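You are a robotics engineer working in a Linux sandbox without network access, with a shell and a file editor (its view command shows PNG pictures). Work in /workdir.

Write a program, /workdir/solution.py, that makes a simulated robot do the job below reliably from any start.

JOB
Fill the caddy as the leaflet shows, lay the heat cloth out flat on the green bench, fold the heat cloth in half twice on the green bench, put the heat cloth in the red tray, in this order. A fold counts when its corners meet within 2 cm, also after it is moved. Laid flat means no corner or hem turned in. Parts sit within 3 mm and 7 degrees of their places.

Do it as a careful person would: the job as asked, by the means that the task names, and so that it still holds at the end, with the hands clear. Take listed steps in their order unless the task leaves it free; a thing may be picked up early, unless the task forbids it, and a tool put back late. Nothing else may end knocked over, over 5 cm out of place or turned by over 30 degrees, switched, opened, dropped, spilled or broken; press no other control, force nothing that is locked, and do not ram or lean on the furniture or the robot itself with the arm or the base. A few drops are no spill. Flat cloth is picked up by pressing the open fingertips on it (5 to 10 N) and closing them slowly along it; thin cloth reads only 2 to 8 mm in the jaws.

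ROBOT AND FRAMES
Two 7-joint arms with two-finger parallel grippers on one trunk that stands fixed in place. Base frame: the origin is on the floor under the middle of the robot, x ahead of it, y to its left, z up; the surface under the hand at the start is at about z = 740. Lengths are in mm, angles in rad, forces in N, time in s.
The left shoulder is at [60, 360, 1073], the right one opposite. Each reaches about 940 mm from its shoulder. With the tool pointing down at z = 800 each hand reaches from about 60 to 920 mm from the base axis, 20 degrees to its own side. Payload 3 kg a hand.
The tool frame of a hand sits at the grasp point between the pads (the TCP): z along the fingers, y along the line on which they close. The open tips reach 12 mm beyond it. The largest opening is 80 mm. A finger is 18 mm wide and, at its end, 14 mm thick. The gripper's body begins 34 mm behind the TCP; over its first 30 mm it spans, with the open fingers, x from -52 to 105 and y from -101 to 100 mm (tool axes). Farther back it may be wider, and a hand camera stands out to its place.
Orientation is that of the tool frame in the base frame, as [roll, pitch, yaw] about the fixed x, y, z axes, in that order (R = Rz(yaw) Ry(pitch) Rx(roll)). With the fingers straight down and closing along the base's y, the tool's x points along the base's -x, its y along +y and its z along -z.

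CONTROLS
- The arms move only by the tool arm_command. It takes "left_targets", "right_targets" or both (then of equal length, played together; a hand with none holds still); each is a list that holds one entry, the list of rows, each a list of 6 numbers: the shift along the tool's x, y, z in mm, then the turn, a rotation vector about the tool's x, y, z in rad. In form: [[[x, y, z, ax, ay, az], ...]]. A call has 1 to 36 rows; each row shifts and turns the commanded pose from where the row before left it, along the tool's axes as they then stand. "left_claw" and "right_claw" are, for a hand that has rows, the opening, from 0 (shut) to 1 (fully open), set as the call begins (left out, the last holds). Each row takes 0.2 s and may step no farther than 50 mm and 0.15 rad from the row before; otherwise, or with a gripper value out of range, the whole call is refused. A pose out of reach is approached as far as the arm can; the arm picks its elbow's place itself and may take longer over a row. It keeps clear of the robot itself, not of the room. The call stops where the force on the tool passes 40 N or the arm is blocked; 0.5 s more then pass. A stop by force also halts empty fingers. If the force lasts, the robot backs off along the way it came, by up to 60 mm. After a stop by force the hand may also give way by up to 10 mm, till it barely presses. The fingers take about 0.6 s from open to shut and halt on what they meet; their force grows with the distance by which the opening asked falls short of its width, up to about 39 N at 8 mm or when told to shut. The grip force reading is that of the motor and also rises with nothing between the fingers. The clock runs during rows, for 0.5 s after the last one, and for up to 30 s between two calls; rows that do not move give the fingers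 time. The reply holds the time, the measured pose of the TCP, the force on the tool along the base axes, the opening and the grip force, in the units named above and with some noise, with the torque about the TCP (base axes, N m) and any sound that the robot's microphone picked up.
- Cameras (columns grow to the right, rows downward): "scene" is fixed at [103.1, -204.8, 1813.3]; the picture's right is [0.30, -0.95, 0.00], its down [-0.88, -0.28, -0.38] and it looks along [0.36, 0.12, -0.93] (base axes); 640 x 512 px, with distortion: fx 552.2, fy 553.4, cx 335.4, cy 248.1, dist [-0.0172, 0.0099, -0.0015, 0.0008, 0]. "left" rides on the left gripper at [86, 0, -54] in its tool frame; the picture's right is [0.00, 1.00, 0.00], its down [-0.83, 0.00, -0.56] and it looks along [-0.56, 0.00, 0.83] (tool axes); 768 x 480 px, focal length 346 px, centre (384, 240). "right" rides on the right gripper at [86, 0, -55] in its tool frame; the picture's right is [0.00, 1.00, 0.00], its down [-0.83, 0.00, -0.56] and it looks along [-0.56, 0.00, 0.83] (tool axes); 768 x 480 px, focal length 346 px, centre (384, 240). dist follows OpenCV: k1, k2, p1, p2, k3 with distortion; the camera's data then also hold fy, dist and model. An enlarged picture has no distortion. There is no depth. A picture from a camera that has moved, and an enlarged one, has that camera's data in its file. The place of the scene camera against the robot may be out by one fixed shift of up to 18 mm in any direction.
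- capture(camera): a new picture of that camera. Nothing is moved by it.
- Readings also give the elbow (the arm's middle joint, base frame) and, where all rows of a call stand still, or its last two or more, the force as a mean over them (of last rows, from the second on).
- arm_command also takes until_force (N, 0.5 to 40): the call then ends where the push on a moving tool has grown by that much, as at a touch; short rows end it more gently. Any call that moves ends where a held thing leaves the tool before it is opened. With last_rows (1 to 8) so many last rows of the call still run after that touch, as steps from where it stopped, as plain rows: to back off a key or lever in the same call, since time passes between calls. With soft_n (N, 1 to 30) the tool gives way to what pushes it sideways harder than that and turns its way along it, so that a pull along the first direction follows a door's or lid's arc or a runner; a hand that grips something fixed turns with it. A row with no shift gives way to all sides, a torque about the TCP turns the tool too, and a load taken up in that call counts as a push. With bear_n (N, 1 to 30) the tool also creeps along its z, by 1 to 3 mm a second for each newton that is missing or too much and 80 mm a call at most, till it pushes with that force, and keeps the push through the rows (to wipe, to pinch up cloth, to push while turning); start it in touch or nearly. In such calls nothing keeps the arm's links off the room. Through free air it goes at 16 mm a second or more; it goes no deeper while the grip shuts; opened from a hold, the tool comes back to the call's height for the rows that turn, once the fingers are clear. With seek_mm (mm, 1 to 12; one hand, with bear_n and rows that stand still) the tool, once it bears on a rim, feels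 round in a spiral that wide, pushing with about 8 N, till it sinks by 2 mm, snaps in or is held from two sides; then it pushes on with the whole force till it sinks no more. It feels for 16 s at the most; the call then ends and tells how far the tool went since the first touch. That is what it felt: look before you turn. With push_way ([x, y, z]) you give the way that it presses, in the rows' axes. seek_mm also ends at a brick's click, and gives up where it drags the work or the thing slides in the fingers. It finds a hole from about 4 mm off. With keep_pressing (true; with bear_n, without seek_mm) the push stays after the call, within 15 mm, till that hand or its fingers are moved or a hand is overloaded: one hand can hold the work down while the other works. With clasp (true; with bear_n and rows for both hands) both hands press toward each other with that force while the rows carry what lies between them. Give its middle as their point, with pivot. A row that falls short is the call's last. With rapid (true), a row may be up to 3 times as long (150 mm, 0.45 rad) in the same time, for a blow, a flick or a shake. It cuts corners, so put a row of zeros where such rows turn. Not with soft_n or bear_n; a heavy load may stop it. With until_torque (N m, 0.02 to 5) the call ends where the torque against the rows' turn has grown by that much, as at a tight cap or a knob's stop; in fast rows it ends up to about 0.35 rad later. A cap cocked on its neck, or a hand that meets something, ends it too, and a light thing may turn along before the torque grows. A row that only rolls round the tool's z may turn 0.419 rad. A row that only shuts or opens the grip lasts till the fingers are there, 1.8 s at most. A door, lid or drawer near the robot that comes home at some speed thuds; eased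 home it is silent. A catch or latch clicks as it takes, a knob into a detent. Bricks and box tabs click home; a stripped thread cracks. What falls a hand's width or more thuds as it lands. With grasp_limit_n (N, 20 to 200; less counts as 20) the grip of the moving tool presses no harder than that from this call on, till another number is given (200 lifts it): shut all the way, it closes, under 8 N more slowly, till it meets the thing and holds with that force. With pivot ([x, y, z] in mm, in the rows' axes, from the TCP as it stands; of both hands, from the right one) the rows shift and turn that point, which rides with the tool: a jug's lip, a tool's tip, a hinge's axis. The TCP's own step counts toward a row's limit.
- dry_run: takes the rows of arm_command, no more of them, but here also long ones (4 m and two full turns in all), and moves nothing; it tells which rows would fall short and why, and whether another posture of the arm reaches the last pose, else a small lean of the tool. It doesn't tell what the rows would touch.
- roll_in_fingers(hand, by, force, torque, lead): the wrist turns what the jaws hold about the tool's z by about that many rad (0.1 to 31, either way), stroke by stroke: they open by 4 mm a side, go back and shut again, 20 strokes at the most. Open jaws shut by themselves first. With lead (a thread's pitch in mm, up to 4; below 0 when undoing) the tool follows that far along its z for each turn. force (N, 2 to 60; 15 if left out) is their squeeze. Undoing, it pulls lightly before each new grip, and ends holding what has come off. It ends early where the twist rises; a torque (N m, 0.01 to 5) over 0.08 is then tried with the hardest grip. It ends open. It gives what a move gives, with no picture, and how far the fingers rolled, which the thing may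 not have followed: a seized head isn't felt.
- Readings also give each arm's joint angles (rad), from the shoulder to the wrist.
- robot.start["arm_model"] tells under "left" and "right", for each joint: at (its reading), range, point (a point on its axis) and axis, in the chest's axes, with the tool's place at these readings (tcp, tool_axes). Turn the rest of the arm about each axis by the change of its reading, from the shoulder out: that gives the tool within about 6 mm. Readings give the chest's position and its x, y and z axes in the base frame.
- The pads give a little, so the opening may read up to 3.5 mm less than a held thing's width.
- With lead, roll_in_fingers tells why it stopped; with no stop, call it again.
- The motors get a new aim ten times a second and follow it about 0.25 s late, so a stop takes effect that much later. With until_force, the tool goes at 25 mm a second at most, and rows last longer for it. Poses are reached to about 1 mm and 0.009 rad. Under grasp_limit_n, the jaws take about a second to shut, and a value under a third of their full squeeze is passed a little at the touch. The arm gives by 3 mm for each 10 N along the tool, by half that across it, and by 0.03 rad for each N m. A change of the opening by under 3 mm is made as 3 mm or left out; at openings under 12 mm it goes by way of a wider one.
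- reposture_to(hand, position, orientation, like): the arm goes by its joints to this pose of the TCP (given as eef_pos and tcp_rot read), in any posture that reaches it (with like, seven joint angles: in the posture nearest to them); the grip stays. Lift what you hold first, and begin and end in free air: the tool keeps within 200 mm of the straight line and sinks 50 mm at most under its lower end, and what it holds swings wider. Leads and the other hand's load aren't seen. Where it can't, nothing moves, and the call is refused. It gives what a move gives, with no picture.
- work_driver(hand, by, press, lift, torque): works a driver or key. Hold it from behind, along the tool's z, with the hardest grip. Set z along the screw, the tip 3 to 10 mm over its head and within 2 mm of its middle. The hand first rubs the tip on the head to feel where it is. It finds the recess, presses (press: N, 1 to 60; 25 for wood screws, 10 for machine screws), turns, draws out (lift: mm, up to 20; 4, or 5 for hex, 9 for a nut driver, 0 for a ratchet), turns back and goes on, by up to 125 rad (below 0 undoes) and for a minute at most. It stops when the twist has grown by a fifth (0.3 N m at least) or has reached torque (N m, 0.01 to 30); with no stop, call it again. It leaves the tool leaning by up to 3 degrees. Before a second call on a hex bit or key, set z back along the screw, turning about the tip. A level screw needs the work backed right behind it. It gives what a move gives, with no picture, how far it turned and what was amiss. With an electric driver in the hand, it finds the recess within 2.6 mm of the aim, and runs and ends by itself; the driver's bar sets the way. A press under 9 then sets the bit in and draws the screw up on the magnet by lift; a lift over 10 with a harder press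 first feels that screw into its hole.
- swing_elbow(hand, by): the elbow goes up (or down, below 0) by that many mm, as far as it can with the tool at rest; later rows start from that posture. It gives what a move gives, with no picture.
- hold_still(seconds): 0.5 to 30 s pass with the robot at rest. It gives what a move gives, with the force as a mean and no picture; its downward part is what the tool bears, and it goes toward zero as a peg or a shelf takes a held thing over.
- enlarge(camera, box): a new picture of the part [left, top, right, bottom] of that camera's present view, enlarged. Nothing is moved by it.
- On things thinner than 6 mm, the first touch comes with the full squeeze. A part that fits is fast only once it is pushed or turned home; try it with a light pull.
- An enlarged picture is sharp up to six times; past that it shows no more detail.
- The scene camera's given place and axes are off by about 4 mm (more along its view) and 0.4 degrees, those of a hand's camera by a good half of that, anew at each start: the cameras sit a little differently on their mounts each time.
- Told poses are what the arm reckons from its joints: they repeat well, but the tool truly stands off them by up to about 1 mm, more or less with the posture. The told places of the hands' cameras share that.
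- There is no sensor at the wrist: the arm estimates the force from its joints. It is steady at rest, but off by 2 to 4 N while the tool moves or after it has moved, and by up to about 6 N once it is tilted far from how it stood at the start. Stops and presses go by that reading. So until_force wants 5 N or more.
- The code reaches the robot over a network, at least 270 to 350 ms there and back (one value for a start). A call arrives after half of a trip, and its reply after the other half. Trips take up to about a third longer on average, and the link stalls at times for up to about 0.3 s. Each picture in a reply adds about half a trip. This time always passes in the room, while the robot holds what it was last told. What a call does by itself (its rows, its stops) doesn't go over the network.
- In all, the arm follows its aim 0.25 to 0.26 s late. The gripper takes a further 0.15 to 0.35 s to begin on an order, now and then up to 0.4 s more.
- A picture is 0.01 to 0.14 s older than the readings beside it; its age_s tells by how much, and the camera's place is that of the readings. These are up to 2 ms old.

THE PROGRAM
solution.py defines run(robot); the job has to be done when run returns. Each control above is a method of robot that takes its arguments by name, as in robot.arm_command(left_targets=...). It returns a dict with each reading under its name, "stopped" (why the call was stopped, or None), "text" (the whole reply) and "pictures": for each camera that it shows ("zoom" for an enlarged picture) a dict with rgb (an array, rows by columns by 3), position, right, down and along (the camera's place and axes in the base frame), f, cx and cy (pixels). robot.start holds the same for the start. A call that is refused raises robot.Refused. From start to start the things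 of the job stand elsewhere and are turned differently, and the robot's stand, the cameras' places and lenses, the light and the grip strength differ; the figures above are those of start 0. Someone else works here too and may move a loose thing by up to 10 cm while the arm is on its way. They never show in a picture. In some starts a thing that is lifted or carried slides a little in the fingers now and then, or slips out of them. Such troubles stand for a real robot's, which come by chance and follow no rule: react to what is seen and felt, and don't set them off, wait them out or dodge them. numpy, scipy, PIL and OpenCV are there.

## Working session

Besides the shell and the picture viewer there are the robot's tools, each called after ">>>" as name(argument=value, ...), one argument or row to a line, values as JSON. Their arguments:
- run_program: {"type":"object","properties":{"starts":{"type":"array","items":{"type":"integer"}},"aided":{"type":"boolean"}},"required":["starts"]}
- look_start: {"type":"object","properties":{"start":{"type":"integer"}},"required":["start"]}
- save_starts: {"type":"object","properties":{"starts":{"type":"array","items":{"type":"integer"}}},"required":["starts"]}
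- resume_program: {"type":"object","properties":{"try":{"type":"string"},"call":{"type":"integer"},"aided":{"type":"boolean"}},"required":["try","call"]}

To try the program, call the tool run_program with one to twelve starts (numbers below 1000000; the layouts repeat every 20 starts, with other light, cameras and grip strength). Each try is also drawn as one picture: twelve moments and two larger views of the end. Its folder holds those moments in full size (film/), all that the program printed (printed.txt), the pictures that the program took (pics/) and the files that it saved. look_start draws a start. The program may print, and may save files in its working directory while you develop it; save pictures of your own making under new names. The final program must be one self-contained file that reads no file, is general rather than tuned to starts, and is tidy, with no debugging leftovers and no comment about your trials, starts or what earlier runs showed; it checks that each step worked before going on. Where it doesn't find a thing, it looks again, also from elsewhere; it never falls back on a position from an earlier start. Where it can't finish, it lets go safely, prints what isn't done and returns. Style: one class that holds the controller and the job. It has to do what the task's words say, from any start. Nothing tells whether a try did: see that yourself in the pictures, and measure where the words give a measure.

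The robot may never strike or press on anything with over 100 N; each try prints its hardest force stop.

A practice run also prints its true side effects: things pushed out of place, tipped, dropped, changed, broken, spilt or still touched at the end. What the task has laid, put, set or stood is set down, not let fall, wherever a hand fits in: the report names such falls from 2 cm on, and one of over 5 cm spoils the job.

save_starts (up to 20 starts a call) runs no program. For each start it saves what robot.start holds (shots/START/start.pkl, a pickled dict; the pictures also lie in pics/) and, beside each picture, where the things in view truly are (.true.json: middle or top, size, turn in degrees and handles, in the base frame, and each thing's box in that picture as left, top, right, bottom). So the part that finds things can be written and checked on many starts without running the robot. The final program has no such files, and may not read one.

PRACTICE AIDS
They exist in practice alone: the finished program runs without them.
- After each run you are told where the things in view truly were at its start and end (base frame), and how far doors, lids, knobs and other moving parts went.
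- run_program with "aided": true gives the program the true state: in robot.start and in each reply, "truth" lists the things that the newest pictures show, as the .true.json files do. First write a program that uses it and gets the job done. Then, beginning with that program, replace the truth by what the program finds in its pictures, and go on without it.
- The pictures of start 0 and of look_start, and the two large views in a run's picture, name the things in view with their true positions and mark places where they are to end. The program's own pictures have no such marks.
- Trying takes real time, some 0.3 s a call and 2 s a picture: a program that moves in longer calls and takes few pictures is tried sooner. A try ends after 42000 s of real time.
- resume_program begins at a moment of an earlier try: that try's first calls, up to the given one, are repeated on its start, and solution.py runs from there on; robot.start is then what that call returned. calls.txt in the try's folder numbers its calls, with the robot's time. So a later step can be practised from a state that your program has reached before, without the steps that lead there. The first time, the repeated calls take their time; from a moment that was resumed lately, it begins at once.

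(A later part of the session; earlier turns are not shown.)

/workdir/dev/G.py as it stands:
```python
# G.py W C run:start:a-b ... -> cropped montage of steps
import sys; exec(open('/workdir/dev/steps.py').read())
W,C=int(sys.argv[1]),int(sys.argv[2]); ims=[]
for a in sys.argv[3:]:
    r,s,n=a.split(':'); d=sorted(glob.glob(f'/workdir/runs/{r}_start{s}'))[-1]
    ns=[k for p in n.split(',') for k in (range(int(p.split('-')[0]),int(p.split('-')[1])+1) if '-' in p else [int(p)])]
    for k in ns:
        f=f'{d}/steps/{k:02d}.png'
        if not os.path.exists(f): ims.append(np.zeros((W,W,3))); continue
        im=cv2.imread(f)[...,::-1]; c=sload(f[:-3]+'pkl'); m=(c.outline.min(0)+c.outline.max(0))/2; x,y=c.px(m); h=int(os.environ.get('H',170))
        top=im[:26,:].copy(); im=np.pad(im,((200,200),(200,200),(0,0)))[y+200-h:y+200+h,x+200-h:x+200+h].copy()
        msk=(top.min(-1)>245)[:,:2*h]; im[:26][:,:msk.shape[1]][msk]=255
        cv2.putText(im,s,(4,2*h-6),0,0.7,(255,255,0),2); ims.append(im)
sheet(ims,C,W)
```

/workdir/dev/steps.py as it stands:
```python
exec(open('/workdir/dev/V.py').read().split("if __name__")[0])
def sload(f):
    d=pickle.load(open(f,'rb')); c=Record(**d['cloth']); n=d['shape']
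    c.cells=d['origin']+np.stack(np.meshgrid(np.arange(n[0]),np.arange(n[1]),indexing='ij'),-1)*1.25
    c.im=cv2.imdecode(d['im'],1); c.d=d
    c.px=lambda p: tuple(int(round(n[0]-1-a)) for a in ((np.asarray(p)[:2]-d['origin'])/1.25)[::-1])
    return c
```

>>> run_program(
  starts=[221,222,223,224,226,227,230,231,232,233,234,235],
  aided=true,
)

```text
start 221: the program ran to its end; ended at 2206 s after 861 calls; force stops 1, the hardest at 50 N; side effects: none; picture: runs/132_start221/film.png
truly, at the start (base frame, mm): wooden caddy middle [623.0, 441.0, 757.0], turned 170.0 degrees; green stringer tube middle [615.0, 309.0, 797.0], turned -89.0 degrees; red stringer tube middle [674.0, 297.0, 797.0], turned -68.0 degrees; blue stringer tube middle [591.0, 164.0, 797.0], turned -65.0 degrees; black stringer tube middle [718.0, 58.0, 797.0], turned -79.0 degrees; short candle middle [504.0, 272.0, 779.0], turned -123.0 degrees; short candle middle [383.0, 342.0, 779.0], turned -121.0 degrees; candle block middle [603.0, 235.0, 765.0], turned 101.0 degrees; glue bottle middle [425.0, 175.0, 784.0], turned -49.0 degrees; heat cloth middle [546.0, -107.0, 760.0], its own corners [[539.0, -5.0, 741.0], [491.0, -136.0, 753.0], [505.0, -260.0, 762.0], [667.0, -60.0, 741.0]], 37% lying open; green bench top [670.0, -57.0, 740.0], turned 90.0 degrees; kit tray top [540.0, -435.0, 744.0], turned -90.0 degrees; leaflet middle [867.0, 214.0, 873.0], turned -89.0 degrees; red tray middle [540.0, -435.0, 755.0], turned -90.0 degrees
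truly, at the end (base frame, mm): wooden caddy middle [625.0, 441.0, 757.0], turned 168.0 degrees; green stringer tube middle [557.0, 427.0, 805.0], turned -93.0 degrees; red stringer tube middle [681.0, 401.0, 805.0], turned -70.0 degrees; blue stringer tube middle [599.0, 418.0, 805.0], turned -67.0 degrees; black stringer tube middle [640.0, 409.0, 805.0], turned -81.0 degrees; short candle middle [649.0, 465.0, 787.0], turned -101.0 degrees; short candle middle [690.0, 456.0, 787.0], turned -121.0 degrees; candle block middle [613.0, 473.0, 773.0], turned 168.0 degrees; glue bottle middle [571.0, 481.0, 792.0], turned -82.0 degrees; heat cloth middle [652.0, 154.0, 756.0], its own corners [[518.0, 87.0, 749.0], [618.0, 208.0, 741.0], [685.0, 261.0, 745.0], [702.0, 195.0, 741.0]], 23% lying open; green bench top [670.0, -57.0, 740.0], turned 90.0 degrees; kit tray top [541.0, -437.0, 744.0], turned -90.0 degrees; red tray middle [541.0, -437.0, 755.0], turned -90.0 degrees

start 222: the program ran to its end; ended at 2042 s after 779 calls; force stops 0; side effects: none; picture: runs/132_start222/film.png
truly, at the start (base frame, mm): wooden caddy middle [596.0, 367.0, 757.0], turned 86.0 degrees; green stringer tube middle [702.0, 461.0, 797.0], turned -86.0 degrees; red stringer tube middle [698.0, 403.0, 797.0], turned -86.0 degrees; blue stringer tube middle [702.0, 346.0, 797.0], turned -56.0 degrees; black stringer tube middle [728.0, 124.0, 797.0], turned -104.0 degrees; short candle middle [531.0, 549.0, 779.0], turned -94.0 degrees; short candle middle [591.0, 499.0, 779.0], turned -55.0 degrees; candle block middle [506.0, 127.0, 765.0], turned -53.0 degrees; glue bottle middle [572.0, 576.0, 784.0], turned -99.0 degrees; heat cloth middle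 [589.0, 22.0, 760.0], its own corners [[553.0, 127.0, 747.0], [508.0, 3.0, 746.0], [546.0, -110.0, 741.0], [729.0, 63.0, 741.0]], 34% lying open; green bench top [720.0, 43.0, 740.0], turned 90.0 degrees; kit tray top [590.0, -335.0, 744.0], turned -90.0 degrees; red tray middle [590.0, -335.0, 755.0], turned -90.0 degrees
truly, at the end (base frame, mm): wooden caddy middle [597.0, 364.0, 757.0], turned 86.0 degrees; green stringer tube middle [573.0, 430.0, 805.0], turned -85.0 degrees; red stringer tube middle [564.0, 304.0, 805.0], turned -84.0 degrees; blue stringer tube middle [570.0, 387.0, 805.0], turned -54.0 degrees; black stringer tube middle [567.0, 346.0, 805.0], turned -103.0 degrees; short candle middle [620.0, 303.0, 787.0], turned -93.0 degrees; short candle middle [622.0, 343.0, 787.0], turned -143.0 degrees; candle block middle [626.0, 381.0, 773.0], turned -93.0 degrees; glue bottle middle [629.0, 422.0, 792.0], turned -99.0 degrees; heat cloth middle [572.0, -14.0, 742.0], its own corners [[407.0, -185.0, 741.0], [411.0, 147.0, 754.0], [739.0, 158.0, 745.0], [737.0, -177.0, 751.0]], 100% lying open; green bench top [720.0, 43.0, 740.0], turned 90.0 degrees; kit tray top [590.0, -338.0, 744.0], turned -90.0 degrees; red tray middle [590.0, -338.0, 755.0], turned -90.0 degrees

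start 223: the program ran to its end; ended at 2061 s after 785 calls; force stops 2, the hardest at 59 N; side effects: none; picture: runs/132_start223/film.png
truly, at the start (base frame, mm): wooden caddy middle [455.0, 296.0, 757.0], turned -107.0 degrees; green stringer tube middle [437.0, 440.0, 797.0], turned -109.0 degrees; red stringer tube middle [579.0, 364.0, 797.0], turned -104.0 degrees; blue stringer tube middle [564.0, 216.0, 797.0], turned -107.0 degrees; black stringer tube middle [669.0, 171.0, 797.0], turned -62.0 degrees; short candle middle [345.0, 414.0, 779.0], turned -54.0 degrees; short candle middle [426.0, 501.0, 779.0], turned -60.0 degrees; candle block middle [261.0, 315.0, 765.0], turned -32.0 degrees; glue bottle middle [310.0, 159.0, 784.0], turned 168.0 degrees; heat cloth middle [496.0, 13.0, 762.0], its own corners [[455.0, 98.0, 749.0], [431.0, -33.0, 743.0], [518.0, -133.0, 741.0], [519.0, 81.0, 741.0]], 29% lying open; green bench top [570.0, 43.0, 740.0], turned 90.0 degrees; kit tray top [440.0, -335.0, 744.0], turned -90.0 degrees; leaflet middle [713.0, 423.0, 873.0], turned -91.0 degrees; red tray middle [440.0, -335.0, 755.0], turned -90.0 degrees
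truly, at the end (base frame, mm): wooden caddy middle [457.0, 296.0, 757.0], turned -108.0 degrees; green stringer tube middle [464.0, 227.0, 805.0], turned -114.0 degrees; red stringer tube middle [504.0, 347.0, 805.0], turned -108.0 degrees; blue stringer tube middle [478.0, 267.0, 805.0], turned -110.0 degrees; black stringer tube middle [491.0, 307.0, 805.0], turned -66.0 degrees; short candle middle [449.0, 362.0, 787.0], turned 27.0 degrees; short candle middle [437.0, 323.0, 787.0], turned -92.0 degrees; candle block middle [424.0, 286.0, 773.0], turned -108.0 degrees; glue bottle middle [412.0, 248.0, 792.0], turned 151.0 degrees; heat cloth middle [552.0, -69.0, 742.0], its own corners [[704.0, -244.0, 741.0], [402.0, -200.0, 756.0], [400.0, 98.0, 741.0], [716.0, 79.0, 759.0]], 94% lying open; green bench top [570.0, 43.0, 740.0], turned 90.0 degrees; kit tray top [442.0, -335.0, 744.0], turned -90.0 degrees; red tray middle [442.0, -335.0, 755.0], turned -90.0 degrees; leaflet middle [713.0, 423.0, 873.0], turned -91.0 degrees

start 224: the program ran to its end; ended at 2088 s after 782 calls; force stops 0; side effects: none; picture: runs/132_start224/film.png
truly, at the start (base frame, mm): wooden caddy middle [451.0, 182.0, 757.0], turned 85.0 degrees; green stringer tube middle [710.0, 236.0, 797.0], turned -69.0 degrees; red stringer tube middle [616.0, 190.0, 797.0], turned -118.0 degrees; blue stringer tube middle [639.0, 237.0, 797.0], turned -107.0 degrees; black stringer tube middle [556.0, 89.0, 797.0], turned -58.0 degrees; short candle middle [382.0, 335.0, 779.0], turned -106.0 degrees; short candle middle [522.0, 311.0, 779.0], turned -74.0 degrees; candle block middle [358.0, 236.0, 765.0], turned 84.0 degrees; glue bottle middle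 [470.0, 465.0, 784.0], turned 47.0 degrees; heat cloth middle [550.0, -50.0, 760.0], its own corners [[518.0, 44.0, 748.0], [477.0, -81.0, 742.0], [569.0, -206.0, 741.0], [650.0, 25.0, 741.0]], 32% lying open; green bench top [670.0, -57.0, 740.0], turned 90.0 degrees; kit tray top [540.0, -435.0, 744.0], turned -90.0 degrees; leaflet middle [847.0, 226.0, 873.0], turned -92.0 degrees; red tray middle [540.0, -435.0, 755.0], turned -90.0 degrees
truly, at the end (base frame, mm): wooden caddy middle [451.0, 179.0, 757.0], turned 85.0 degrees; green stringer tube middle [429.0, 244.0, 805.0], turned -70.0 degrees; red stringer tube middle [417.0, 119.0, 805.0], turned -118.0 degrees; blue stringer tube middle [425.0, 203.0, 805.0], turned -107.0 degrees; black stringer tube middle [421.0, 161.0, 805.0], turned -58.0 degrees; short candle middle [477.0, 157.0, 787.0], turned -137.0 degrees; short candle middle [473.0, 117.0, 787.0], turned -75.0 degrees; candle block middle [481.0, 195.0, 773.0], turned 85.0 degrees; glue bottle middle [484.0, 236.0, 792.0], turned 45.0 degrees; heat cloth middle [519.0, -163.0, 743.0], its own corners [[694.0, -311.0, 749.0], [386.0, -332.0, 741.0], [337.0, -17.0, 748.0], [661.0, -3.0, 756.0]], 92% lying open; green bench top [670.0, -57.0, 740.0], turned 90.0 degrees; kit tray top [540.0, -435.0, 744.0], turned -90.0 degrees; red tray middle [540.0, -435.0, 755.0], turned -90.0 degrees

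start 226: the program ran to its end; ended at 2078 s after 868 calls; force stops 1, the hardest at 40 N; side effects: none; picture: runs/132_start226/film.png
truly, at the start (base frame, mm): wooden caddy middle [446.0, 227.0, 757.0], turned -84.0 degrees; green stringer tube middle [590.0, 392.0, 797.0], turned -123.0 degrees; red stringer tube middle [572.0, 202.0, 797.0], turned -84.0 degrees; blue stringer tube middle [609.0, 295.0, 797.0], turned -84.0 degrees; black stringer tube middle [630.0, 222.0, 797.0], turned -128.0 degrees; short candle middle [398.0, 441.0, 779.0], turned -66.0 degrees; short candle middle [311.0, 361.0, 779.0], turned -79.0 degrees; candle block middle [589.0, 520.0, 765.0], turned -144.0 degrees; glue bottle middle [323.0, 151.0, 784.0], turned 113.0 degrees; heat cloth middle [581.0, -35.0, 758.0], its own corners [[565.0, 28.0, 741.0], [535.0, -104.0, 752.0], [598.0, -187.0, 741.0], [690.0, 72.0, 741.0]], 37% lying open; green bench top [620.0, -7.0, 740.0], turned 90.0 degrees; kit tray top [490.0, -385.0, 744.0], turned -90.0 degrees; leaflet middle [806.0, 272.0, 873.0], turned -97.0 degrees; red tray middle [490.0, -385.0, 755.0], turned -90.0 degrees
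truly, at the end (base frame, mm): wooden caddy middle [448.0, 232.0, 757.0], turned -86.0 degrees; green stringer tube middle [480.0, 171.0, 805.0], turned -124.0 degrees; red stringer tube middle [472.0, 297.0, 805.0], turned -86.0 degrees; blue stringer tube middle [477.0, 213.0, 805.0], turned -87.0 degrees; black stringer tube middle [474.0, 255.0, 805.0], turned -130.0 degrees; short candle middle [419.0, 250.0, 787.0], turned -125.0 degrees; short candle middle [416.0, 290.0, 787.0], turned 143.0 degrees; candle block middle [421.0, 212.0, 773.0], turned -175.0 degrees; glue bottle middle [424.0, 170.0, 792.0], turned 111.0 degrees; heat cloth middle [626.0, -234.0, 753.0], its own corners [[691.0, -232.0, 741.0], [718.0, -243.0, 741.0], [733.0, -239.0, 743.0], [647.0, -122.0, 758.0]], 20% lying open; green bench top [620.0, -7.0, 740.0], turned 90.0 degrees; kit tray top [492.0, -383.0, 744.0], turned -90.0 degrees; red tray middle [492.0, -383.0, 755.0], turned -90.0 degrees

start 227: the program ran to its end; ended at 2035 s after 804 calls; force stops 0; side effects: none; picture: runs/132_start227/film.png
truly, at the start (base frame, mm): wooden caddy middle [425.0, 160.0, 757.0], turned -64.0 degrees; green stringer tube middle [485.0, 374.0, 797.0], turned -62.0 degrees; red stringer tube middle [593.0, 285.0, 797.0], turned -114.0 degrees; blue stringer tube middle [574.0, 229.0, 797.0], turned -60.0 degrees; black stringer tube middle [553.0, 113.0, 797.0], turned -92.0 degrees; short candle middle [424.0, 359.0, 779.0], turned -79.0 degrees; short candle middle [279.0, 314.0, 779.0], turned -125.0 degrees; candle block middle [618.0, 75.0, 765.0], turned 82.0 degrees; glue bottle middle [507.0, 304.0, 784.0], turned 15.0 degrees; heat cloth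 middle [498.0, -114.0, 763.0], its own corners [[503.0, -33.0, 741.0], [423.0, -134.0, 741.0], [492.0, -257.0, 741.0], [569.0, -38.0, 741.0]], 26% lying open; green bench top [570.0, -57.0, 740.0], turned 90.0 degrees; leaflet middle [774.0, 292.0, 873.0], turned -85.0 degrees; red tray middle [440.0, -435.0, 755.0], turned -90.0 degrees
truly, at the end (base frame, mm): wooden caddy middle [424.0, 161.0, 757.0], turned -65.0 degrees; green stringer tube middle [477.0, 116.0, 805.0], turned -63.0 degrees; red stringer tube middle [423.0, 230.0, 805.0], turned -114.0 degrees; blue stringer tube middle [459.0, 154.0, 805.0], turned -60.0 degrees; black stringer tube middle [441.0, 192.0, 805.0], turned -93.0 degrees; short candle middle [391.0, 166.0, 787.0], turned -78.0 degrees; short candle middle [374.0, 203.0, 787.0], turned 146.0 degrees; candle block middle [406.0, 132.0, 773.0], turned 116.0 degrees; glue bottle middle [425.0, 96.0, 792.0], turned 15.0 degrees; heat cloth middle [530.0, -153.0, 742.0], its own corners [[397.0, -320.0, 756.0], [343.0, -22.0, 755.0], [665.0, 38.0, 743.0], [715.0, -287.0, 741.0]], 96% lying open; green bench top [570.0, -57.0, 740.0], turned 90.0 degrees; kit tray top [440.0, -436.0, 744.0], turned -90.0 degrees; red tray middle [440.0, -436.0, 755.0], turned -90.0 degrees; leaflet middle [774.0, 292.0, 873.0], turned -85.0 degrees

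start 230: the program ran to its end; ended at 2072 s after 801 calls; force stops 0; side effects: none; picture: runs/132_start230/film.png
truly, at the start (base frame, mm): wooden caddy middle [469.0, 394.0, 757.0], turned 88.0 degrees; green stringer tube middle [564.0, 405.0, 797.0], turned -91.0 degrees; red stringer tube middle [567.0, 348.0, 797.0], turned -87.0 degrees; blue stringer tube middle [515.0, 185.0, 797.0], turned -56.0 degrees; black stringer tube middle [507.0, 238.0, 797.0], turned -64.0 degrees; short candle middle [290.0, 385.0, 779.0], turned -112.0 degrees; short candle middle [366.0, 433.0, 779.0], turned -116.0 degrees; candle block middle [412.0, 204.0, 765.0], turned -146.0 degrees; glue bottle middle [269.0, 275.0, 784.0], turned 101.0 degrees; heat cloth middle [508.0, -64.0, 759.0], its own corners [[496.0, -3.0, 741.0], [446.0, -122.0, 747.0], [509.0, -206.0, 741.0], [565.0, 8.0, 741.0]], 30% lying open; green bench top [570.0, -7.0, 740.0], turned 90.0 degrees; kit tray top [440.0, -385.0, 744.0], turned -90.0 degrees; leaflet middle [709.0, 362.0, 873.0], turned -87.0 degrees
truly, at the end (base frame, mm): wooden caddy middle [469.0, 392.0, 757.0], turned 87.0 degrees; green stringer tube middle [445.0, 456.0, 805.0], turned -94.0 degrees; red stringer tube middle [437.0, 330.0, 805.0], turned -90.0 degrees; blue stringer tube middle [442.0, 414.0, 805.0], turned -59.0 degrees; black stringer tube middle [440.0, 372.0, 805.0], turned -67.0 degrees; short candle middle [494.0, 331.0, 787.0], turned -112.0 degrees; short candle middle [496.0, 371.0, 787.0], turned -119.0 degrees; candle block middle [499.0, 408.0, 773.0], turned 177.0 degrees; glue bottle middle [501.0, 451.0, 792.0], turned 148.0 degrees; heat cloth middle [555.0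, -82.0, 742.0], its own corners [[393.0, 88.0, 745.0], [389.0, -243.0, 741.0], [713.0, -254.0, 741.0], [713.0, 70.0, 752.0]], 98% lying open; green bench top [570.0, -7.0, 740.0], turned 90.0 degrees; kit tray top [440.0, -387.0, 744.0], turned -90.0 degrees; red tray middle [440.0, -387.0, 755.0], turned -90.0 degrees; leaflet middle [707.0, 363.0, 873.0], turned -88.0 degrees

start 231: the program ran to its end; ended at 2055 s after 822 calls; force stops 1, the hardest at 53 N; side effects: none; picture: runs/132_start231/film.png
truly, at the start (base frame, mm): wooden caddy middle [476.0, 293.0, 757.0], turned -123.0 degrees; green stringer tube middle [583.0, 456.0, 797.0], turned -56.0 degrees; red stringer tube middle [595.0, 357.0, 797.0], turned -89.0 degrees; blue stringer tube middle [631.0, 309.0, 797.0], turned -107.0 degrees; black stringer tube middle [658.0, 125.0, 797.0], turned -72.0 degrees; short candle middle [480.0, 460.0, 779.0], turned -117.0 degrees; short candle middle [383.0, 448.0, 779.0], turned -62.0 degrees; candle block middle [485.0, 511.0, 765.0], turned 169.0 degrees; glue bottle middle [303.0, 305.0, 784.0], turned 95.0 degrees; heat cloth middle [565.0, -33.0, 759.0], its own corners [[544.0, 47.0, 741.0], [512.0, -82.0, 743.0], [588.0, -185.0, 741.0], [664.0, 34.0, 741.0]], 37% lying open; green bench top [620.0, 43.0, 740.0], turned 90.0 degrees; kit tray top [490.0, -335.0, 744.0], turned -90.0 degrees; red tray middle [490.0, -335.0, 755.0], turned -90.0 degrees; leaflet middle [787.0, 378.0, 873.0], turned -83.0 degrees
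truly, at the end (base frame, mm): wooden caddy middle [477.0, 294.0, 757.0], turned -123.0 degrees; green stringer tube middle [467.0, 226.0, 805.0], turned -53.0 degrees; red stringer tube middle [535.0, 332.0, 805.0], turned -85.0 degrees; blue stringer tube middle [490.0, 261.0, 805.0], turned -104.0 degrees; black stringer tube middle [512.0, 296.0, 805.0], turned -71.0 degrees; short candle middle [464.0, 325.0, 787.0], turned -176.0 degrees; short candle middle [485.0, 360.0, 787.0], turned -68.0 degrees; candle block middle [443.0, 294.0, 773.0], turned 147.0 degrees; glue bottle middle [421.0, 258.0, 792.0], turned 4.0 degrees; heat cloth middle [518.0, -83.0, 743.0], its own corners [[679.0, -251.0, 749.0], [361.0, -207.0, 741.0], [352.0, 80.0, 743.0], [655.0, 64.0, 741.0]], 87% lying open; green bench top [620.0, 43.0, 740.0], turned 90.0 degrees; kit tray top [490.0, -335.0, 744.0], turned -90.0 degrees; red tray middle [490.0, -335.0, 755.0], turned -90.0 degrees

start 232: the program ran to its end; ended at 2060 s after 764 calls; force stops 1, the hardest at 57 N; side effects: none; picture: runs/132_start232/film.png
truly, at the start (base frame, mm): wooden caddy middle [472.0, 296.0, 757.0], turned -10.0 degrees; green stringer tube middle [581.0, 469.0, 797.0], turned -111.0 degrees; red stringer tube middle [610.0, 372.0, 797.0], turned -72.0 degrees; blue stringer tube middle [611.0, 309.0, 797.0], turned -105.0 degrees; black stringer tube middle [620.0, 246.0, 797.0], turned -100.0 degrees; short candle middle [458.0, 559.0, 779.0], turned -105.0 degrees; short candle middle [402.0, 422.0, 779.0], turned -64.0 degrees; candle block middle [449.0, 185.0, 765.0], turned 178.0 degrees; glue bottle middle [509.0, 158.0, 784.0], turned -104.0 degrees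; heat cloth middle [556.0, -5.0, 760.0], its own corners [[575.0, 80.0, 741.0], [473.0, -22.0, 741.0], [504.0, -140.0, 741.0], [664.0, 49.0, 769.0]], 31% lying open; green bench top [620.0, 43.0, 740.0], turned 90.0 degrees; red tray middle [490.0, -335.0, 755.0], turned -90.0 degrees; leaflet middle [751.0, 258.0, 873.0], turned -91.0 degrees
truly, at the end (base frame, mm): wooden caddy middle [469.0, 296.0, 757.0], turned -11.0 degrees; green stringer tube middle [536.0, 312.0, 805.0], turned -112.0 degrees; red stringer tube middle [413.0, 336.0, 805.0], turned -73.0 degrees; blue stringer tube middle [495.0, 320.0, 805.0], turned -107.0 degrees; black stringer tube middle [454.0, 327.0, 805.0], turned -101.0 degrees; short candle middle [405.0, 280.0, 787.0], turned -104.0 degrees; short candle middle [445.0, 272.0, 787.0], turned -101.0 degrees; candle block middle [483.0, 265.0, 773.0], turned -10.0 degrees; glue bottle middle [524.0, 257.0, 792.0], turned -105.0 degrees; heat cloth middle [518.0, -106.0, 744.0], its own corners [[351.0, 47.0, 750.0], [671.0, 35.0, 762.0], [656.0, -281.0, 742.0], [355.0, -227.0, 742.0]], 81% lying open; green bench top [620.0, 43.0, 740.0], turned 90.0 degrees; kit tray top [489.0, -337.0, 744.0], turned -90.0 degrees; red tray middle [489.0, -337.0, 755.0], turned -90.0 degrees; leaflet middle [751.0, 258.0, 873.0], turned -91.0 degrees

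start 233: the program ran to its end; ended at 2050 s after 792 calls; force stops 2, the hardest at 122 N; side effects: none; picture: runs/132_start233/film.png
truly, at the start (base frame, mm): wooden caddy middle [434.0, 157.0, 757.0], turned -64.0 degrees; green stringer tube middle [513.0, 323.0, 797.0], turned -61.0 degrees; red stringer tube middle [577.0, 330.0, 797.0], turned -77.0 degrees; blue stringer tube middle [555.0, 254.0, 797.0], turned -76.0 degrees; black stringer tube middle [595.0, 169.0, 797.0], turned -117.0 degrees; short candle middle [292.0, 378.0, 779.0], turned -63.0 degrees; short candle middle [433.0, 374.0, 779.0], turned -110.0 degrees; candle block middle [311.0, 76.0, 765.0], turned -175.0 degrees; glue bottle middle [300.0, 159.0, 784.0], turned -57.0 degrees; heat cloth middle [472.0, -73.0, 758.0], its own corners [[408.0, 42.0, 742.0], [391.0, -91.0, 744.0], [483.0, -220.0, 741.0], [561.0, 18.0, 741.0]], 36% lying open; green bench top [570.0, -57.0, 740.0], turned 90.0 degrees; kit tray top [440.0, -435.0, 744.0], turned -90.0 degrees; leaflet middle [757.0, 215.0, 873.0], turned -94.0 degrees; red tray middle [440.0, -435.0, 755.0], turned -90.0 degrees
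truly, at the end (base frame, mm): wooden caddy middle [436.0, 159.0, 757.0], turned -66.0 degrees; green stringer tube middle [488.0, 112.0, 805.0], turned -62.0 degrees; red stringer tube middle [436.0, 227.0, 805.0], turned -79.0 degrees; blue stringer tube middle [471.0, 151.0, 805.0], turned -76.0 degrees; black stringer tube middle [453.0, 189.0, 805.0], turned -119.0 degrees; short candle middle [386.0, 201.0, 787.0], turned -158.0 degrees; short candle middle [403.0, 165.0, 787.0], turned -104.0 degrees; candle block middle [418.0, 129.0, 773.0], turned 114.0 degrees; glue bottle middle [435.0, 92.0, 792.0], turned -57.0 degrees; heat cloth middle [488.0, -140.0, 742.0], its own corners [[412.0, -320.0, 770.0], [689.0, -201.0, 754.0], [543.0, 80.0, 752.0], [277.0, -92.0, 741.0]], 94% lying open; green bench top [570.0, -57.0, 740.0], turned 90.0 degrees; kit tray top [440.0, -436.0, 744.0], turned -90.0 degrees; red tray middle [440.0, -436.0, 755.0], turned -90.0 degrees; leaflet middle [757.0, 215.0, 873.0], turned -94.0 degrees

start 234: the program ran to its end; ended at 2068 s after 766 calls; force stops 0; side effects: none; picture: runs/132_start234/film.png
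truly, at the start (base frame, mm): wooden caddy middle [509.0, 473.0, 757.0], turned 88.0 degrees; green stringer tube middle [600.0, 277.0, 797.0], turned -82.0 degrees; red stringer tube middle [542.0, 294.0, 797.0], turned -83.0 degrees; blue stringer tube middle [666.0, 150.0, 797.0], turned -113.0 degrees; black stringer tube middle [661.0, 247.0, 797.0], turned -76.0 degrees; short candle middle [417.0, 464.0, 779.0], turned -115.0 degrees; short candle middle [429.0, 338.0, 779.0], turned -78.0 degrees; candle block middle [605.0, 425.0, 765.0], turned 99.0 degrees; glue bottle middle [537.0, 239.0, 784.0], turned 91.0 degrees; heat cloth middle [547.0, -53.0, 759.0], its own corners [[515.0, 38.0, 748.0], [447.0, -61.0, 751.0], [546.0, -197.0, 741.0], [639.0, -23.0, 741.0]], 34% lying open; green bench top [670.0, -7.0, 740.0], turned 90.0 degrees; kit tray top [540.0, -385.0, 744.0], turned -90.0 degrees; red tray middle [540.0, -385.0, 755.0], turned -90.0 degrees; leaflet middle [850.0, 299.0, 873.0], turned -101.0 degrees
truly, at the end (base frame, mm): wooden caddy middle [507.0, 464.0, 757.0], turned 87.0 degrees; green stringer tube middle [483.0, 528.0, 805.0], turned -87.0 degrees; red stringer tube middle [475.0, 402.0, 805.0], turned -84.0 degrees; blue stringer tube middle [481.0, 486.0, 805.0], turned -117.0 degrees; black stringer tube middle [478.0, 445.0, 805.0], turned -80.0 degrees; short candle middle [534.0, 443.0, 787.0], turned 106.0 degrees; short candle middle [532.0, 403.0, 787.0], turned -80.0 degrees; candle block middle [537.0, 481.0, 773.0], turned 87.0 degrees; glue bottle middle [538.0, 522.0, 792.0], turned 94.0 degrees; heat cloth middle [563.0, -93.0, 741.0], its own corners [[411.0, 79.0, 741.0], [390.0, -243.0, 746.0], [719.0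, -259.0, 741.0], [711.0, 51.0, 741.0]], 96% lying open; green bench top [670.0, -7.0, 740.0], turned 90.0 degrees; kit tray top [541.0, -386.0, 744.0], turned -90.0 degrees; red tray middle [541.0, -386.0, 755.0], turned -90.0 degrees

start 235: the program ran to its end; ended at 2049 s after 789 calls; force stops 0; side effects: none; picture: runs/132_start235/film.png
truly, at the start (base frame, mm): wooden caddy middle [396.0, 235.0, 757.0], turned -165.0 degrees; green stringer tube middle [642.0, 458.0, 797.0], turned -66.0 degrees; red stringer tube middle [553.0, 395.0, 797.0], turned -90.0 degrees; blue stringer tube middle [550.0, 313.0, 797.0], turned -81.0 degrees; black stringer tube middle [554.0, 252.0, 797.0], turned -112.0 degrees; short candle middle [328.0, 518.0, 779.0], turned -118.0 degrees; short candle middle [266.0, 372.0, 779.0], turned -93.0 degrees; candle block middle [417.0, 360.0, 765.0], turned -73.0 degrees; glue bottle middle [415.0, 455.0, 784.0], turned -114.0 degrees; heat cloth middle [448.0, 10.0, 760.0], its own corners [[416.0, 89.0, 767.0], [362.0, -9.0, 745.0], [439.0, -132.0, 741.0], [575.0, 84.0, 741.0]], 34% lying open; green bench top [570.0, 43.0, 740.0], turned 90.0 degrees; kit tray top [440.0, -335.0, 744.0], turned -90.0 degrees; leaflet middle [773.0, 340.0, 873.0], turned -91.0 degrees; red tray middle [440.0, -335.0, 755.0], turned -90.0 degrees
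truly, at the end (base frame, mm): wooden caddy middle [397.0, 235.0, 757.0], turned -164.0 degrees; green stringer tube middle [344.0, 191.0, 805.0], turned -65.0 degrees; red stringer tube middle [465.0, 226.0, 805.0], turned -90.0 degrees; blue stringer tube middle [385.0, 202.0, 805.0], turned -80.0 degrees; black stringer tube middle [425.0, 214.0, 805.0], turned -109.0 degrees; short candle middle [446.0, 279.0, 787.0], turned -116.0 degrees; short candle middle [408.0, 267.0, 787.0], turned 7.0 degrees; candle block middle [370.0, 257.0, 773.0], turned -74.0 degrees; glue bottle middle [331.0, 244.0, 792.0], turned -112.0 degrees; heat cloth middle [544.0, -45.0, 742.0], its own corners [[711.0, 104.0, 747.0], [703.0, -210.0, 748.0], [373.0, -196.0, 741.0], [430.0, 100.0, 744.0]], 88% lying open; green bench top [570.0, 43.0, 740.0], turned 90.0 degrees; kit tray top [439.0, -337.0, 744.0], turned -90.0 degrees; red tray middle [439.0, -337.0, 755.0], turned -90.0 degrees; leaflet middle [773.0, 340.0, 873.0], turned -91.0 degrees
```

```bash
cd /workdir && dev/S2.sh 132
```

```text
221 !slip C374 |451: .4 hch hcc r H+8 Q+8 hc |922: .4 hch hhc hhc .7 hch r r r r r r r r hcc !stop r r r H+7 !slip .1 .2 hh !slip |2166: UNF dev time limit
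222 C257 |336: .3 hch hcc r H+9 !slip .2 hcc |788: .4 hch .4 hcc .4 hch .4 hhc .4 hch .6 hcc .9 r r r r r r r r hcc r r r !stop r !stop r UNF dev time limit
223 C302 |378: .3 hch .8 hcc r r H-12 hcc |789: hcc !stop r !stop r r r r hcc r r r hcc r r hcc r r r r hcc r r r UNF dev time limit
224 C261 |341: .3 hcc hcc r r hcc hch .9 .9 r r r r hcc r r r r r r r r hcc r r H+21 !slip .2 hh |1890: .3 hcc .6 hhc UNF dev time limit
226 C271 |347: .4 hcc !40N .4 hch .8 hcc r H+11 !slip hc |822: .3 hhc !slip .5 hhc hcc r r H+8 Q-10 hh |1383: .4 hch .4 hhc .4 .4 hhh !slip .8 hcc r H+15 !slip .2 .2 hc |1975: .2 hhc !slip UNF dev time limit
227 C250 |324: hcc hcc r r r r hcc r r r r r r r r hcc r r H+14 !slip .2 hc |1534: .3 hch hhc r r r hcc r UNF dev time limit
230 C252 |327: .3 hch .8 hcc r !stop r H+10 Q+24 hh |848: .5 hch .6 hhc !stop r r .9 r .9 r r r r r hch .8 .8 r r !stop r r r r r r hcc !slip r r UNF dev time limit
231 C352 |432: .4 hch r r r H+11 !slip .2 hc |872: .4 hch .5 hhh .9 .9 hch r hcc r r H+12 !slip hc |1618: .3 hhc .4 hch r r r r r UNF dev time limit
232 C258 |334: .3 hcc .5 hcc hcc hhc r r r r r r r r hcc r r r r !57N r r r hcc r r r r hcc hcc r UNF dev time limit
233 C290 |367: .4 hcc r r H+7 .2 Q-20 .2 hc |801: .4 hhc !slip .5 hhc !slip .6 hch r r r r r hch r r r r !122N r r r !stop r hch r UNF dev time limit
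234 C290 |367: .4 hch hcc hch r r hcc r r r r r hcc r r r r hcc !slip r r r hcc r r r r hcc r r r UNF dev time limit
235 C288 |366: .4 hcc r r .5 H-16 .5 hch |727: .8 hhc .9 hcc r r H+9 !slip .2 hc |1231: .4 hhh .8 hcc r H-19 hhc |1588: .9 hch .9 r .9 r .9 r r r r UNF dev time limit
```

```bash
cd /workdir; for d in runs/132_start*; do grep -h -A7 "VARIANT" $d/log.txt | grep -E "VARIANT|soft|pinch|stack (hang|drawn)|left the tool" | sed -E "s/^\[[0-9]+\] //; s/move \(\['stopped in (row [0-9]+).*measured one'\], \[\('[a-z]+', \(\[([^]]*)\].*/SLIP \1 at \2/; s/  +/ /g; s/\.,//g; s/[][()']//g; s/VARIANT/\n${d: -3}/" | tr '\n' ' ' | sed "s/ ${d: -3} \([AB]\)/\n${d: -3} \1/g"; done; echo; grep -h -B1 "passed its limit" runs/132_start*/log.txt | grep -v "^--" | sed -E "s/  +/ /g; s/\.,//g; s/\(the readings.*measured one//; s/STEP ([0-9]+) \[\[.*\]\]/STEP \1/; s/[][()']//g" | cut -c1-230
```

```text
221 A grip stopped in row 2 right hand: the held thing left the tool; the commanded pose is now the measured one, right, 423.6, -71.3, 758. , -0.6, -1.5, 0.5, 4.4 soft 4.4, 27.9 
221 A soft 6.5, 7.3 stack hang -15 0 -4 -11  8 0 4 13 51 46 46 45 40 6.2  23. 12. -3. -17. stack drawn  3 0 2 -1 1 0 4 7 0 2 3 4 8 5.7  
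221 B pinch right, 758.4, 3.5, 40.0 soft 5.3, 7.3 stack hang -21 0 -13 -21  5 0 6 14 55 44 49 49 42 5.1 36. 26. 13. -5. SLIP row 13 at 459 -32 767 90 23 0. 
222 B pinch right, 757.6, 3.5, 31.0 grip stopped in row 3 right hand: the held thing left the tool; the commanded pose is now the measured one, right, 460. , -70.3, 757.6, 0.1, 0.4, 1.7, 3.6 soft 3.6, 30.8 stack hang -13 0 -5 -15  6 0 4 12 51 46 47 48 34 4.9 29. 23. 4. -4. SLIP row 10 at 460 60 768 90 -23 0. 
224 B pinch right, 757.1, 3.6, 42.4 grip stopped in row 3 right hand: the held thing left the tool; the commanded pose is now the measured one, right,  638.6, -148.1, 757. ,  0.7, -2. , 1.7, 3.6 soft 3.6, 42.6 SLIP row 2 at 634 -148 773 183 -21 -0. 
226 B pinch right, 758.1, 3.8, 33.1 soft 5.4, 6.1 stack hang -13 0 -6 -11 5 0 6 5 51 45 45 49 23 5.0  -4. -16. -17. -27. stack drawn -1 0 -1 -4 2 0 4 4 0 2 3 4 5 4.6  SLIP row 6 at 623 -38 768 71 -23 -0. 
226 A soft 5.4, 3.3 stack hang -21 0 -17 -31  4 0 13 25 57 45 48 49 57 5.0  41. 19. 2. -10. stack drawn -2 0 -1 -7  1 0 -1 6 0 2 3 7 10 5.0  
226 B pinch right, 758.0, 3.8, 30.1 soft 5.1, 5.1 stack hang  -6 0 0 -16  0 0 -6 5 52 48 52 56 54 4.6  1. -10. -34. -52. SLIP row 17 at 492 25 766 90 23 0. 
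227 A soft 4.5, 1.5 
227 A grip stopped in row 2 right hand: the held thing left the tool; the commanded pose is now the measured one, right,  603.5, -142.9, 757.7,  1.3, 1.2, -0.9, 6.4 soft 6.4, 5.8 SLIP row 1 at 600 -143 767 187 -21 -0. 
230 B pinch right, 757.6, 4.0, 22.4 soft 5.8, 4.2 stack hang  -2 0 3 -11  5 0 -1 7 48 50 49 53 31 5.4 31. 8. 7. 1. stack drawn -16 0 1 -7 14 0 -2 3 10 6 6 9 23 5.4  
231 A soft 4.8, 2.5 SLIP row 9 at 288 18 1018 60 -23 0. 
231 B pinch right, 757.2, 7.7, 3.2 pinch right, 757.7, 4.2, 23.9 soft 5.9, 8.7 SLIP row 4 at 367 -31 1018 28 -23 -0. 
233 A soft 4.8, 0.1 stack hang  -18 0 -136 -134  -9 0 136 131 19 0 0 2 219 4.6 321. 324. 218. 225. stack drawn  -2 0 -61 -62  6 0 211 202 19 0 0 2 219 4.6  
235 A soft 5.1, 6.4 stack hang -13 0 5 -12 10 0 -1 8 52 50 47 53 43 4.8 48. 29. 10. 14. stack drawn  1 0 11 2 -1 0 -9 -4 0 2 3 4 14 4.8  SLIP row 22 at 537 -182 764 20 -23 0. 
1698 kinds {left: corner, right: corner}
1706 grip stopped in row 1 left hand: the force on the tool passed its limit at 50 N , left, 348.7, 196.2, 753.7,  0.4, 1.2, -0.1, 28.4, right,  337.5, -101.5, 754.9, -0.6, -1.6, 0.6, 16.4
1384 kinds {left: corner, right: corner}
1392 grip stopped in row 2 right hand: the force on the tool passed its limit at 53 N , left, 411.5, 85.8, 753.7, -1.6, 0.4, -0.1, 16.8, right,  393.9, -221.9, 753.9, 1. , 1.9, 1.7, 15.8
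1548 kinds {left: corner, right: corner}
1556 grip stopped in row 2 right hand: the force on the tool passed its limit at 59 N , left, 382.8, 80.9, 753.8, -1.9, 0.8, 0.3, 15.8, right,  385.3, -221.6, 753.8,  1.2, 1.8, -0.8, 15.8
383 kinds {right: corner, left: corner}
385 move stopped in row 5 left hand: the force on the tool passed its limit at 40 N , right,  610 -167 830 16 0 2.,  610 -166 765 16 0 2., left, 681 50 832 -74 16 -1., 680 51 766 -74 16 -2.
1073 kinds {right: corner, left: hem}
1081 grip stopped in row 2 right hand: the force on the tool passed its limit at 53 N , right,  409.5, -244.7, 753.4, -1.8, -1.9, 5.5, 16.9, left, 627.7, -44.2, 752.9, 0.4, 0.5, 1.1, 15.8
1389 STEP 18 {right:  346 -235 758 37 8 0., 0, left:  481 -134 752 -143 0 0., 0}
1397 move stopped in row 12 right hand: the force on the tool passed its limit at 57 N , right,  339 -240 756 37 8 -0.,  305 -266 756 37 8 0.
1008 kinds {right: corner, left: hem}
1018 grip stopped in row 2 right hand: the force on the tool passed its limit at 61 N , right,  384.3, -296.5, 753.9,  0.9, -1.3, 0.9, 16.0, left,  617.7, -123. , 752.7,  0.4, -3.2, 3.6, 14.3
1724 move ELBOW, left,  367 276 1148.,  553 -113 753 -161 -0 -0.
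1729 move stopped in row 19 right hand: the force on the tool passed its limit at 122 N , right,  376 -312 755 19 8 0.,  338 -326 756 19 8 0.
```

```bash
cd /workdir && for s in 221 222 224 226 227 231 235; do grep -h -A14 "VARIANT" runs/132_start$s/log.txt | grep -A3 "move.*left the tool" | grep -E "laid|SINK" | tr '\n' ' '; done; echo; H=165 python dev/G.py 220 8 132:224:2-9 132:227:2-9 132:232:1-8 132:234:2-9 132:235:4-7 132:223:5-8
```

```text
[2072] laid [3.0] [706] laid [3.2] [1817] laid [3.2] [747] laid [3.2] [1891] laid [3.0] [1463] laid [4.2] [800] laid [3.5] [1546] laid [2.0] [1152] laid [3.0] 
```

View /workdir/v/m.png

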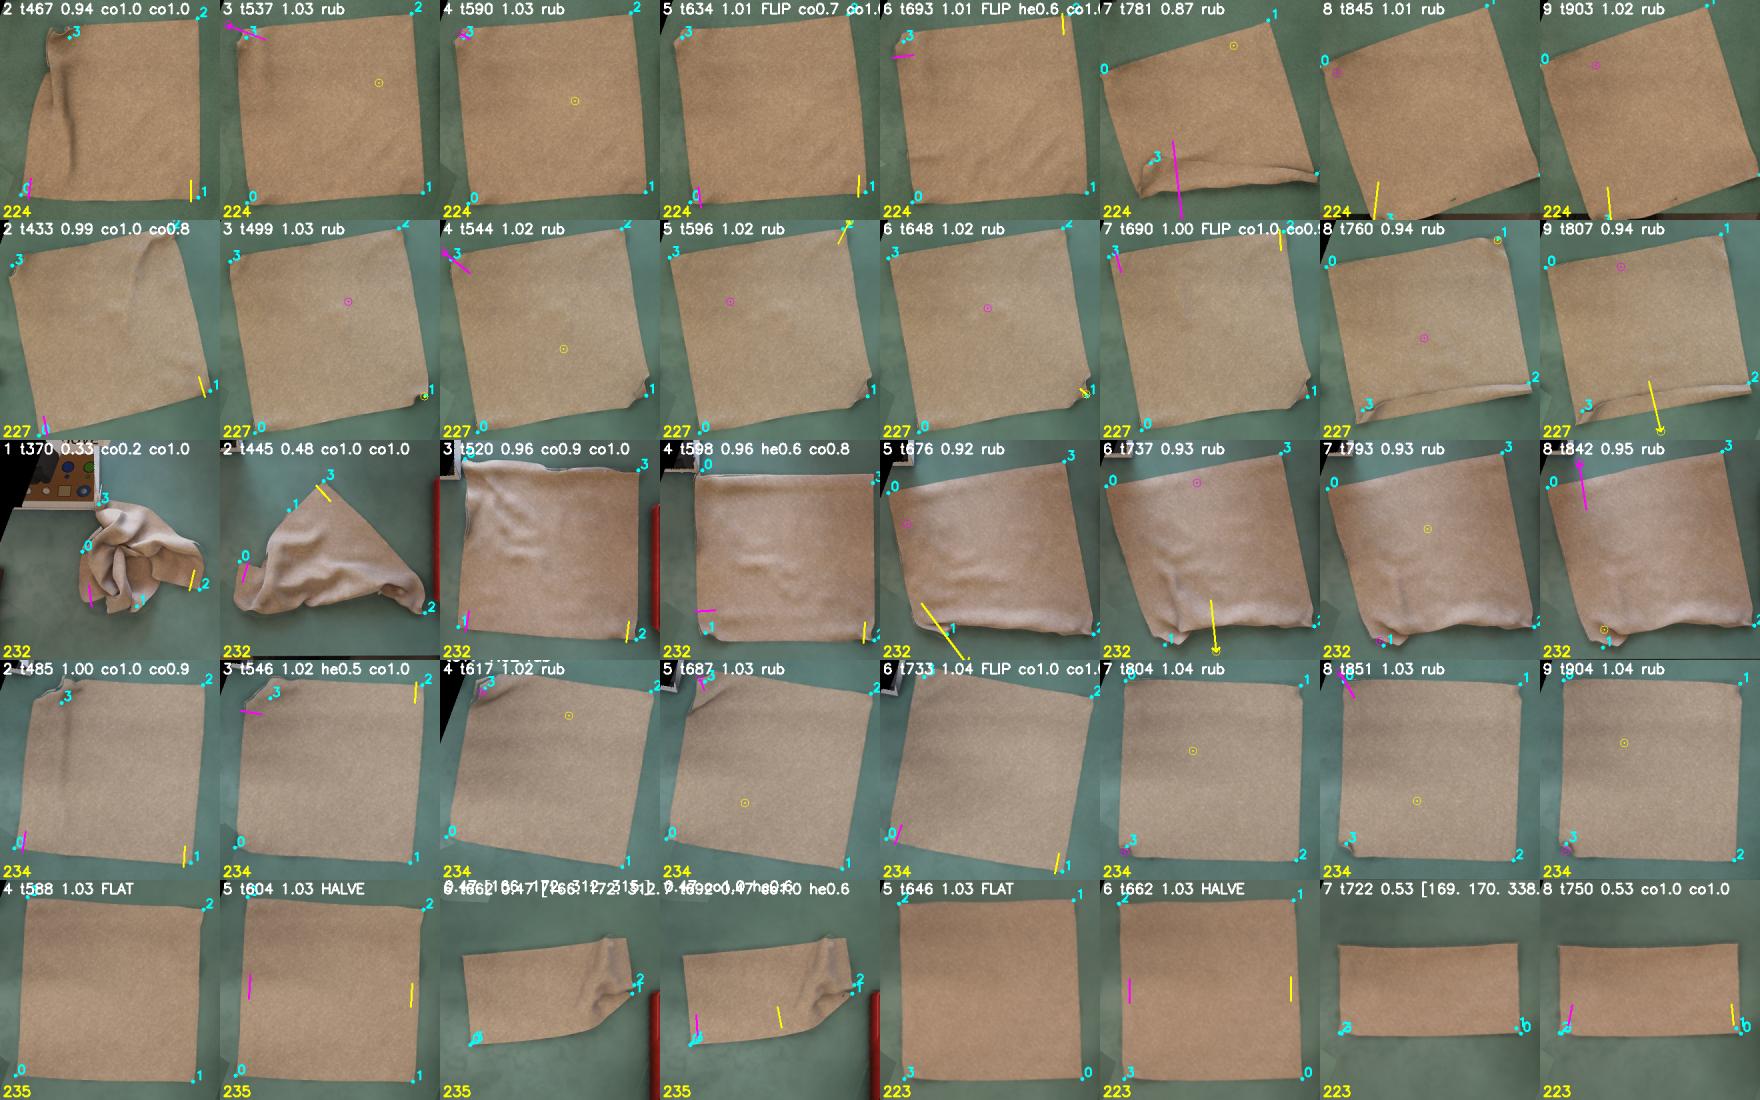

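```bash
cd /workdir && H=165 python dev/G.py 220 8 132:234:10-25 132:227:10-17 132:223:9-24
```

```text
(no output)
```

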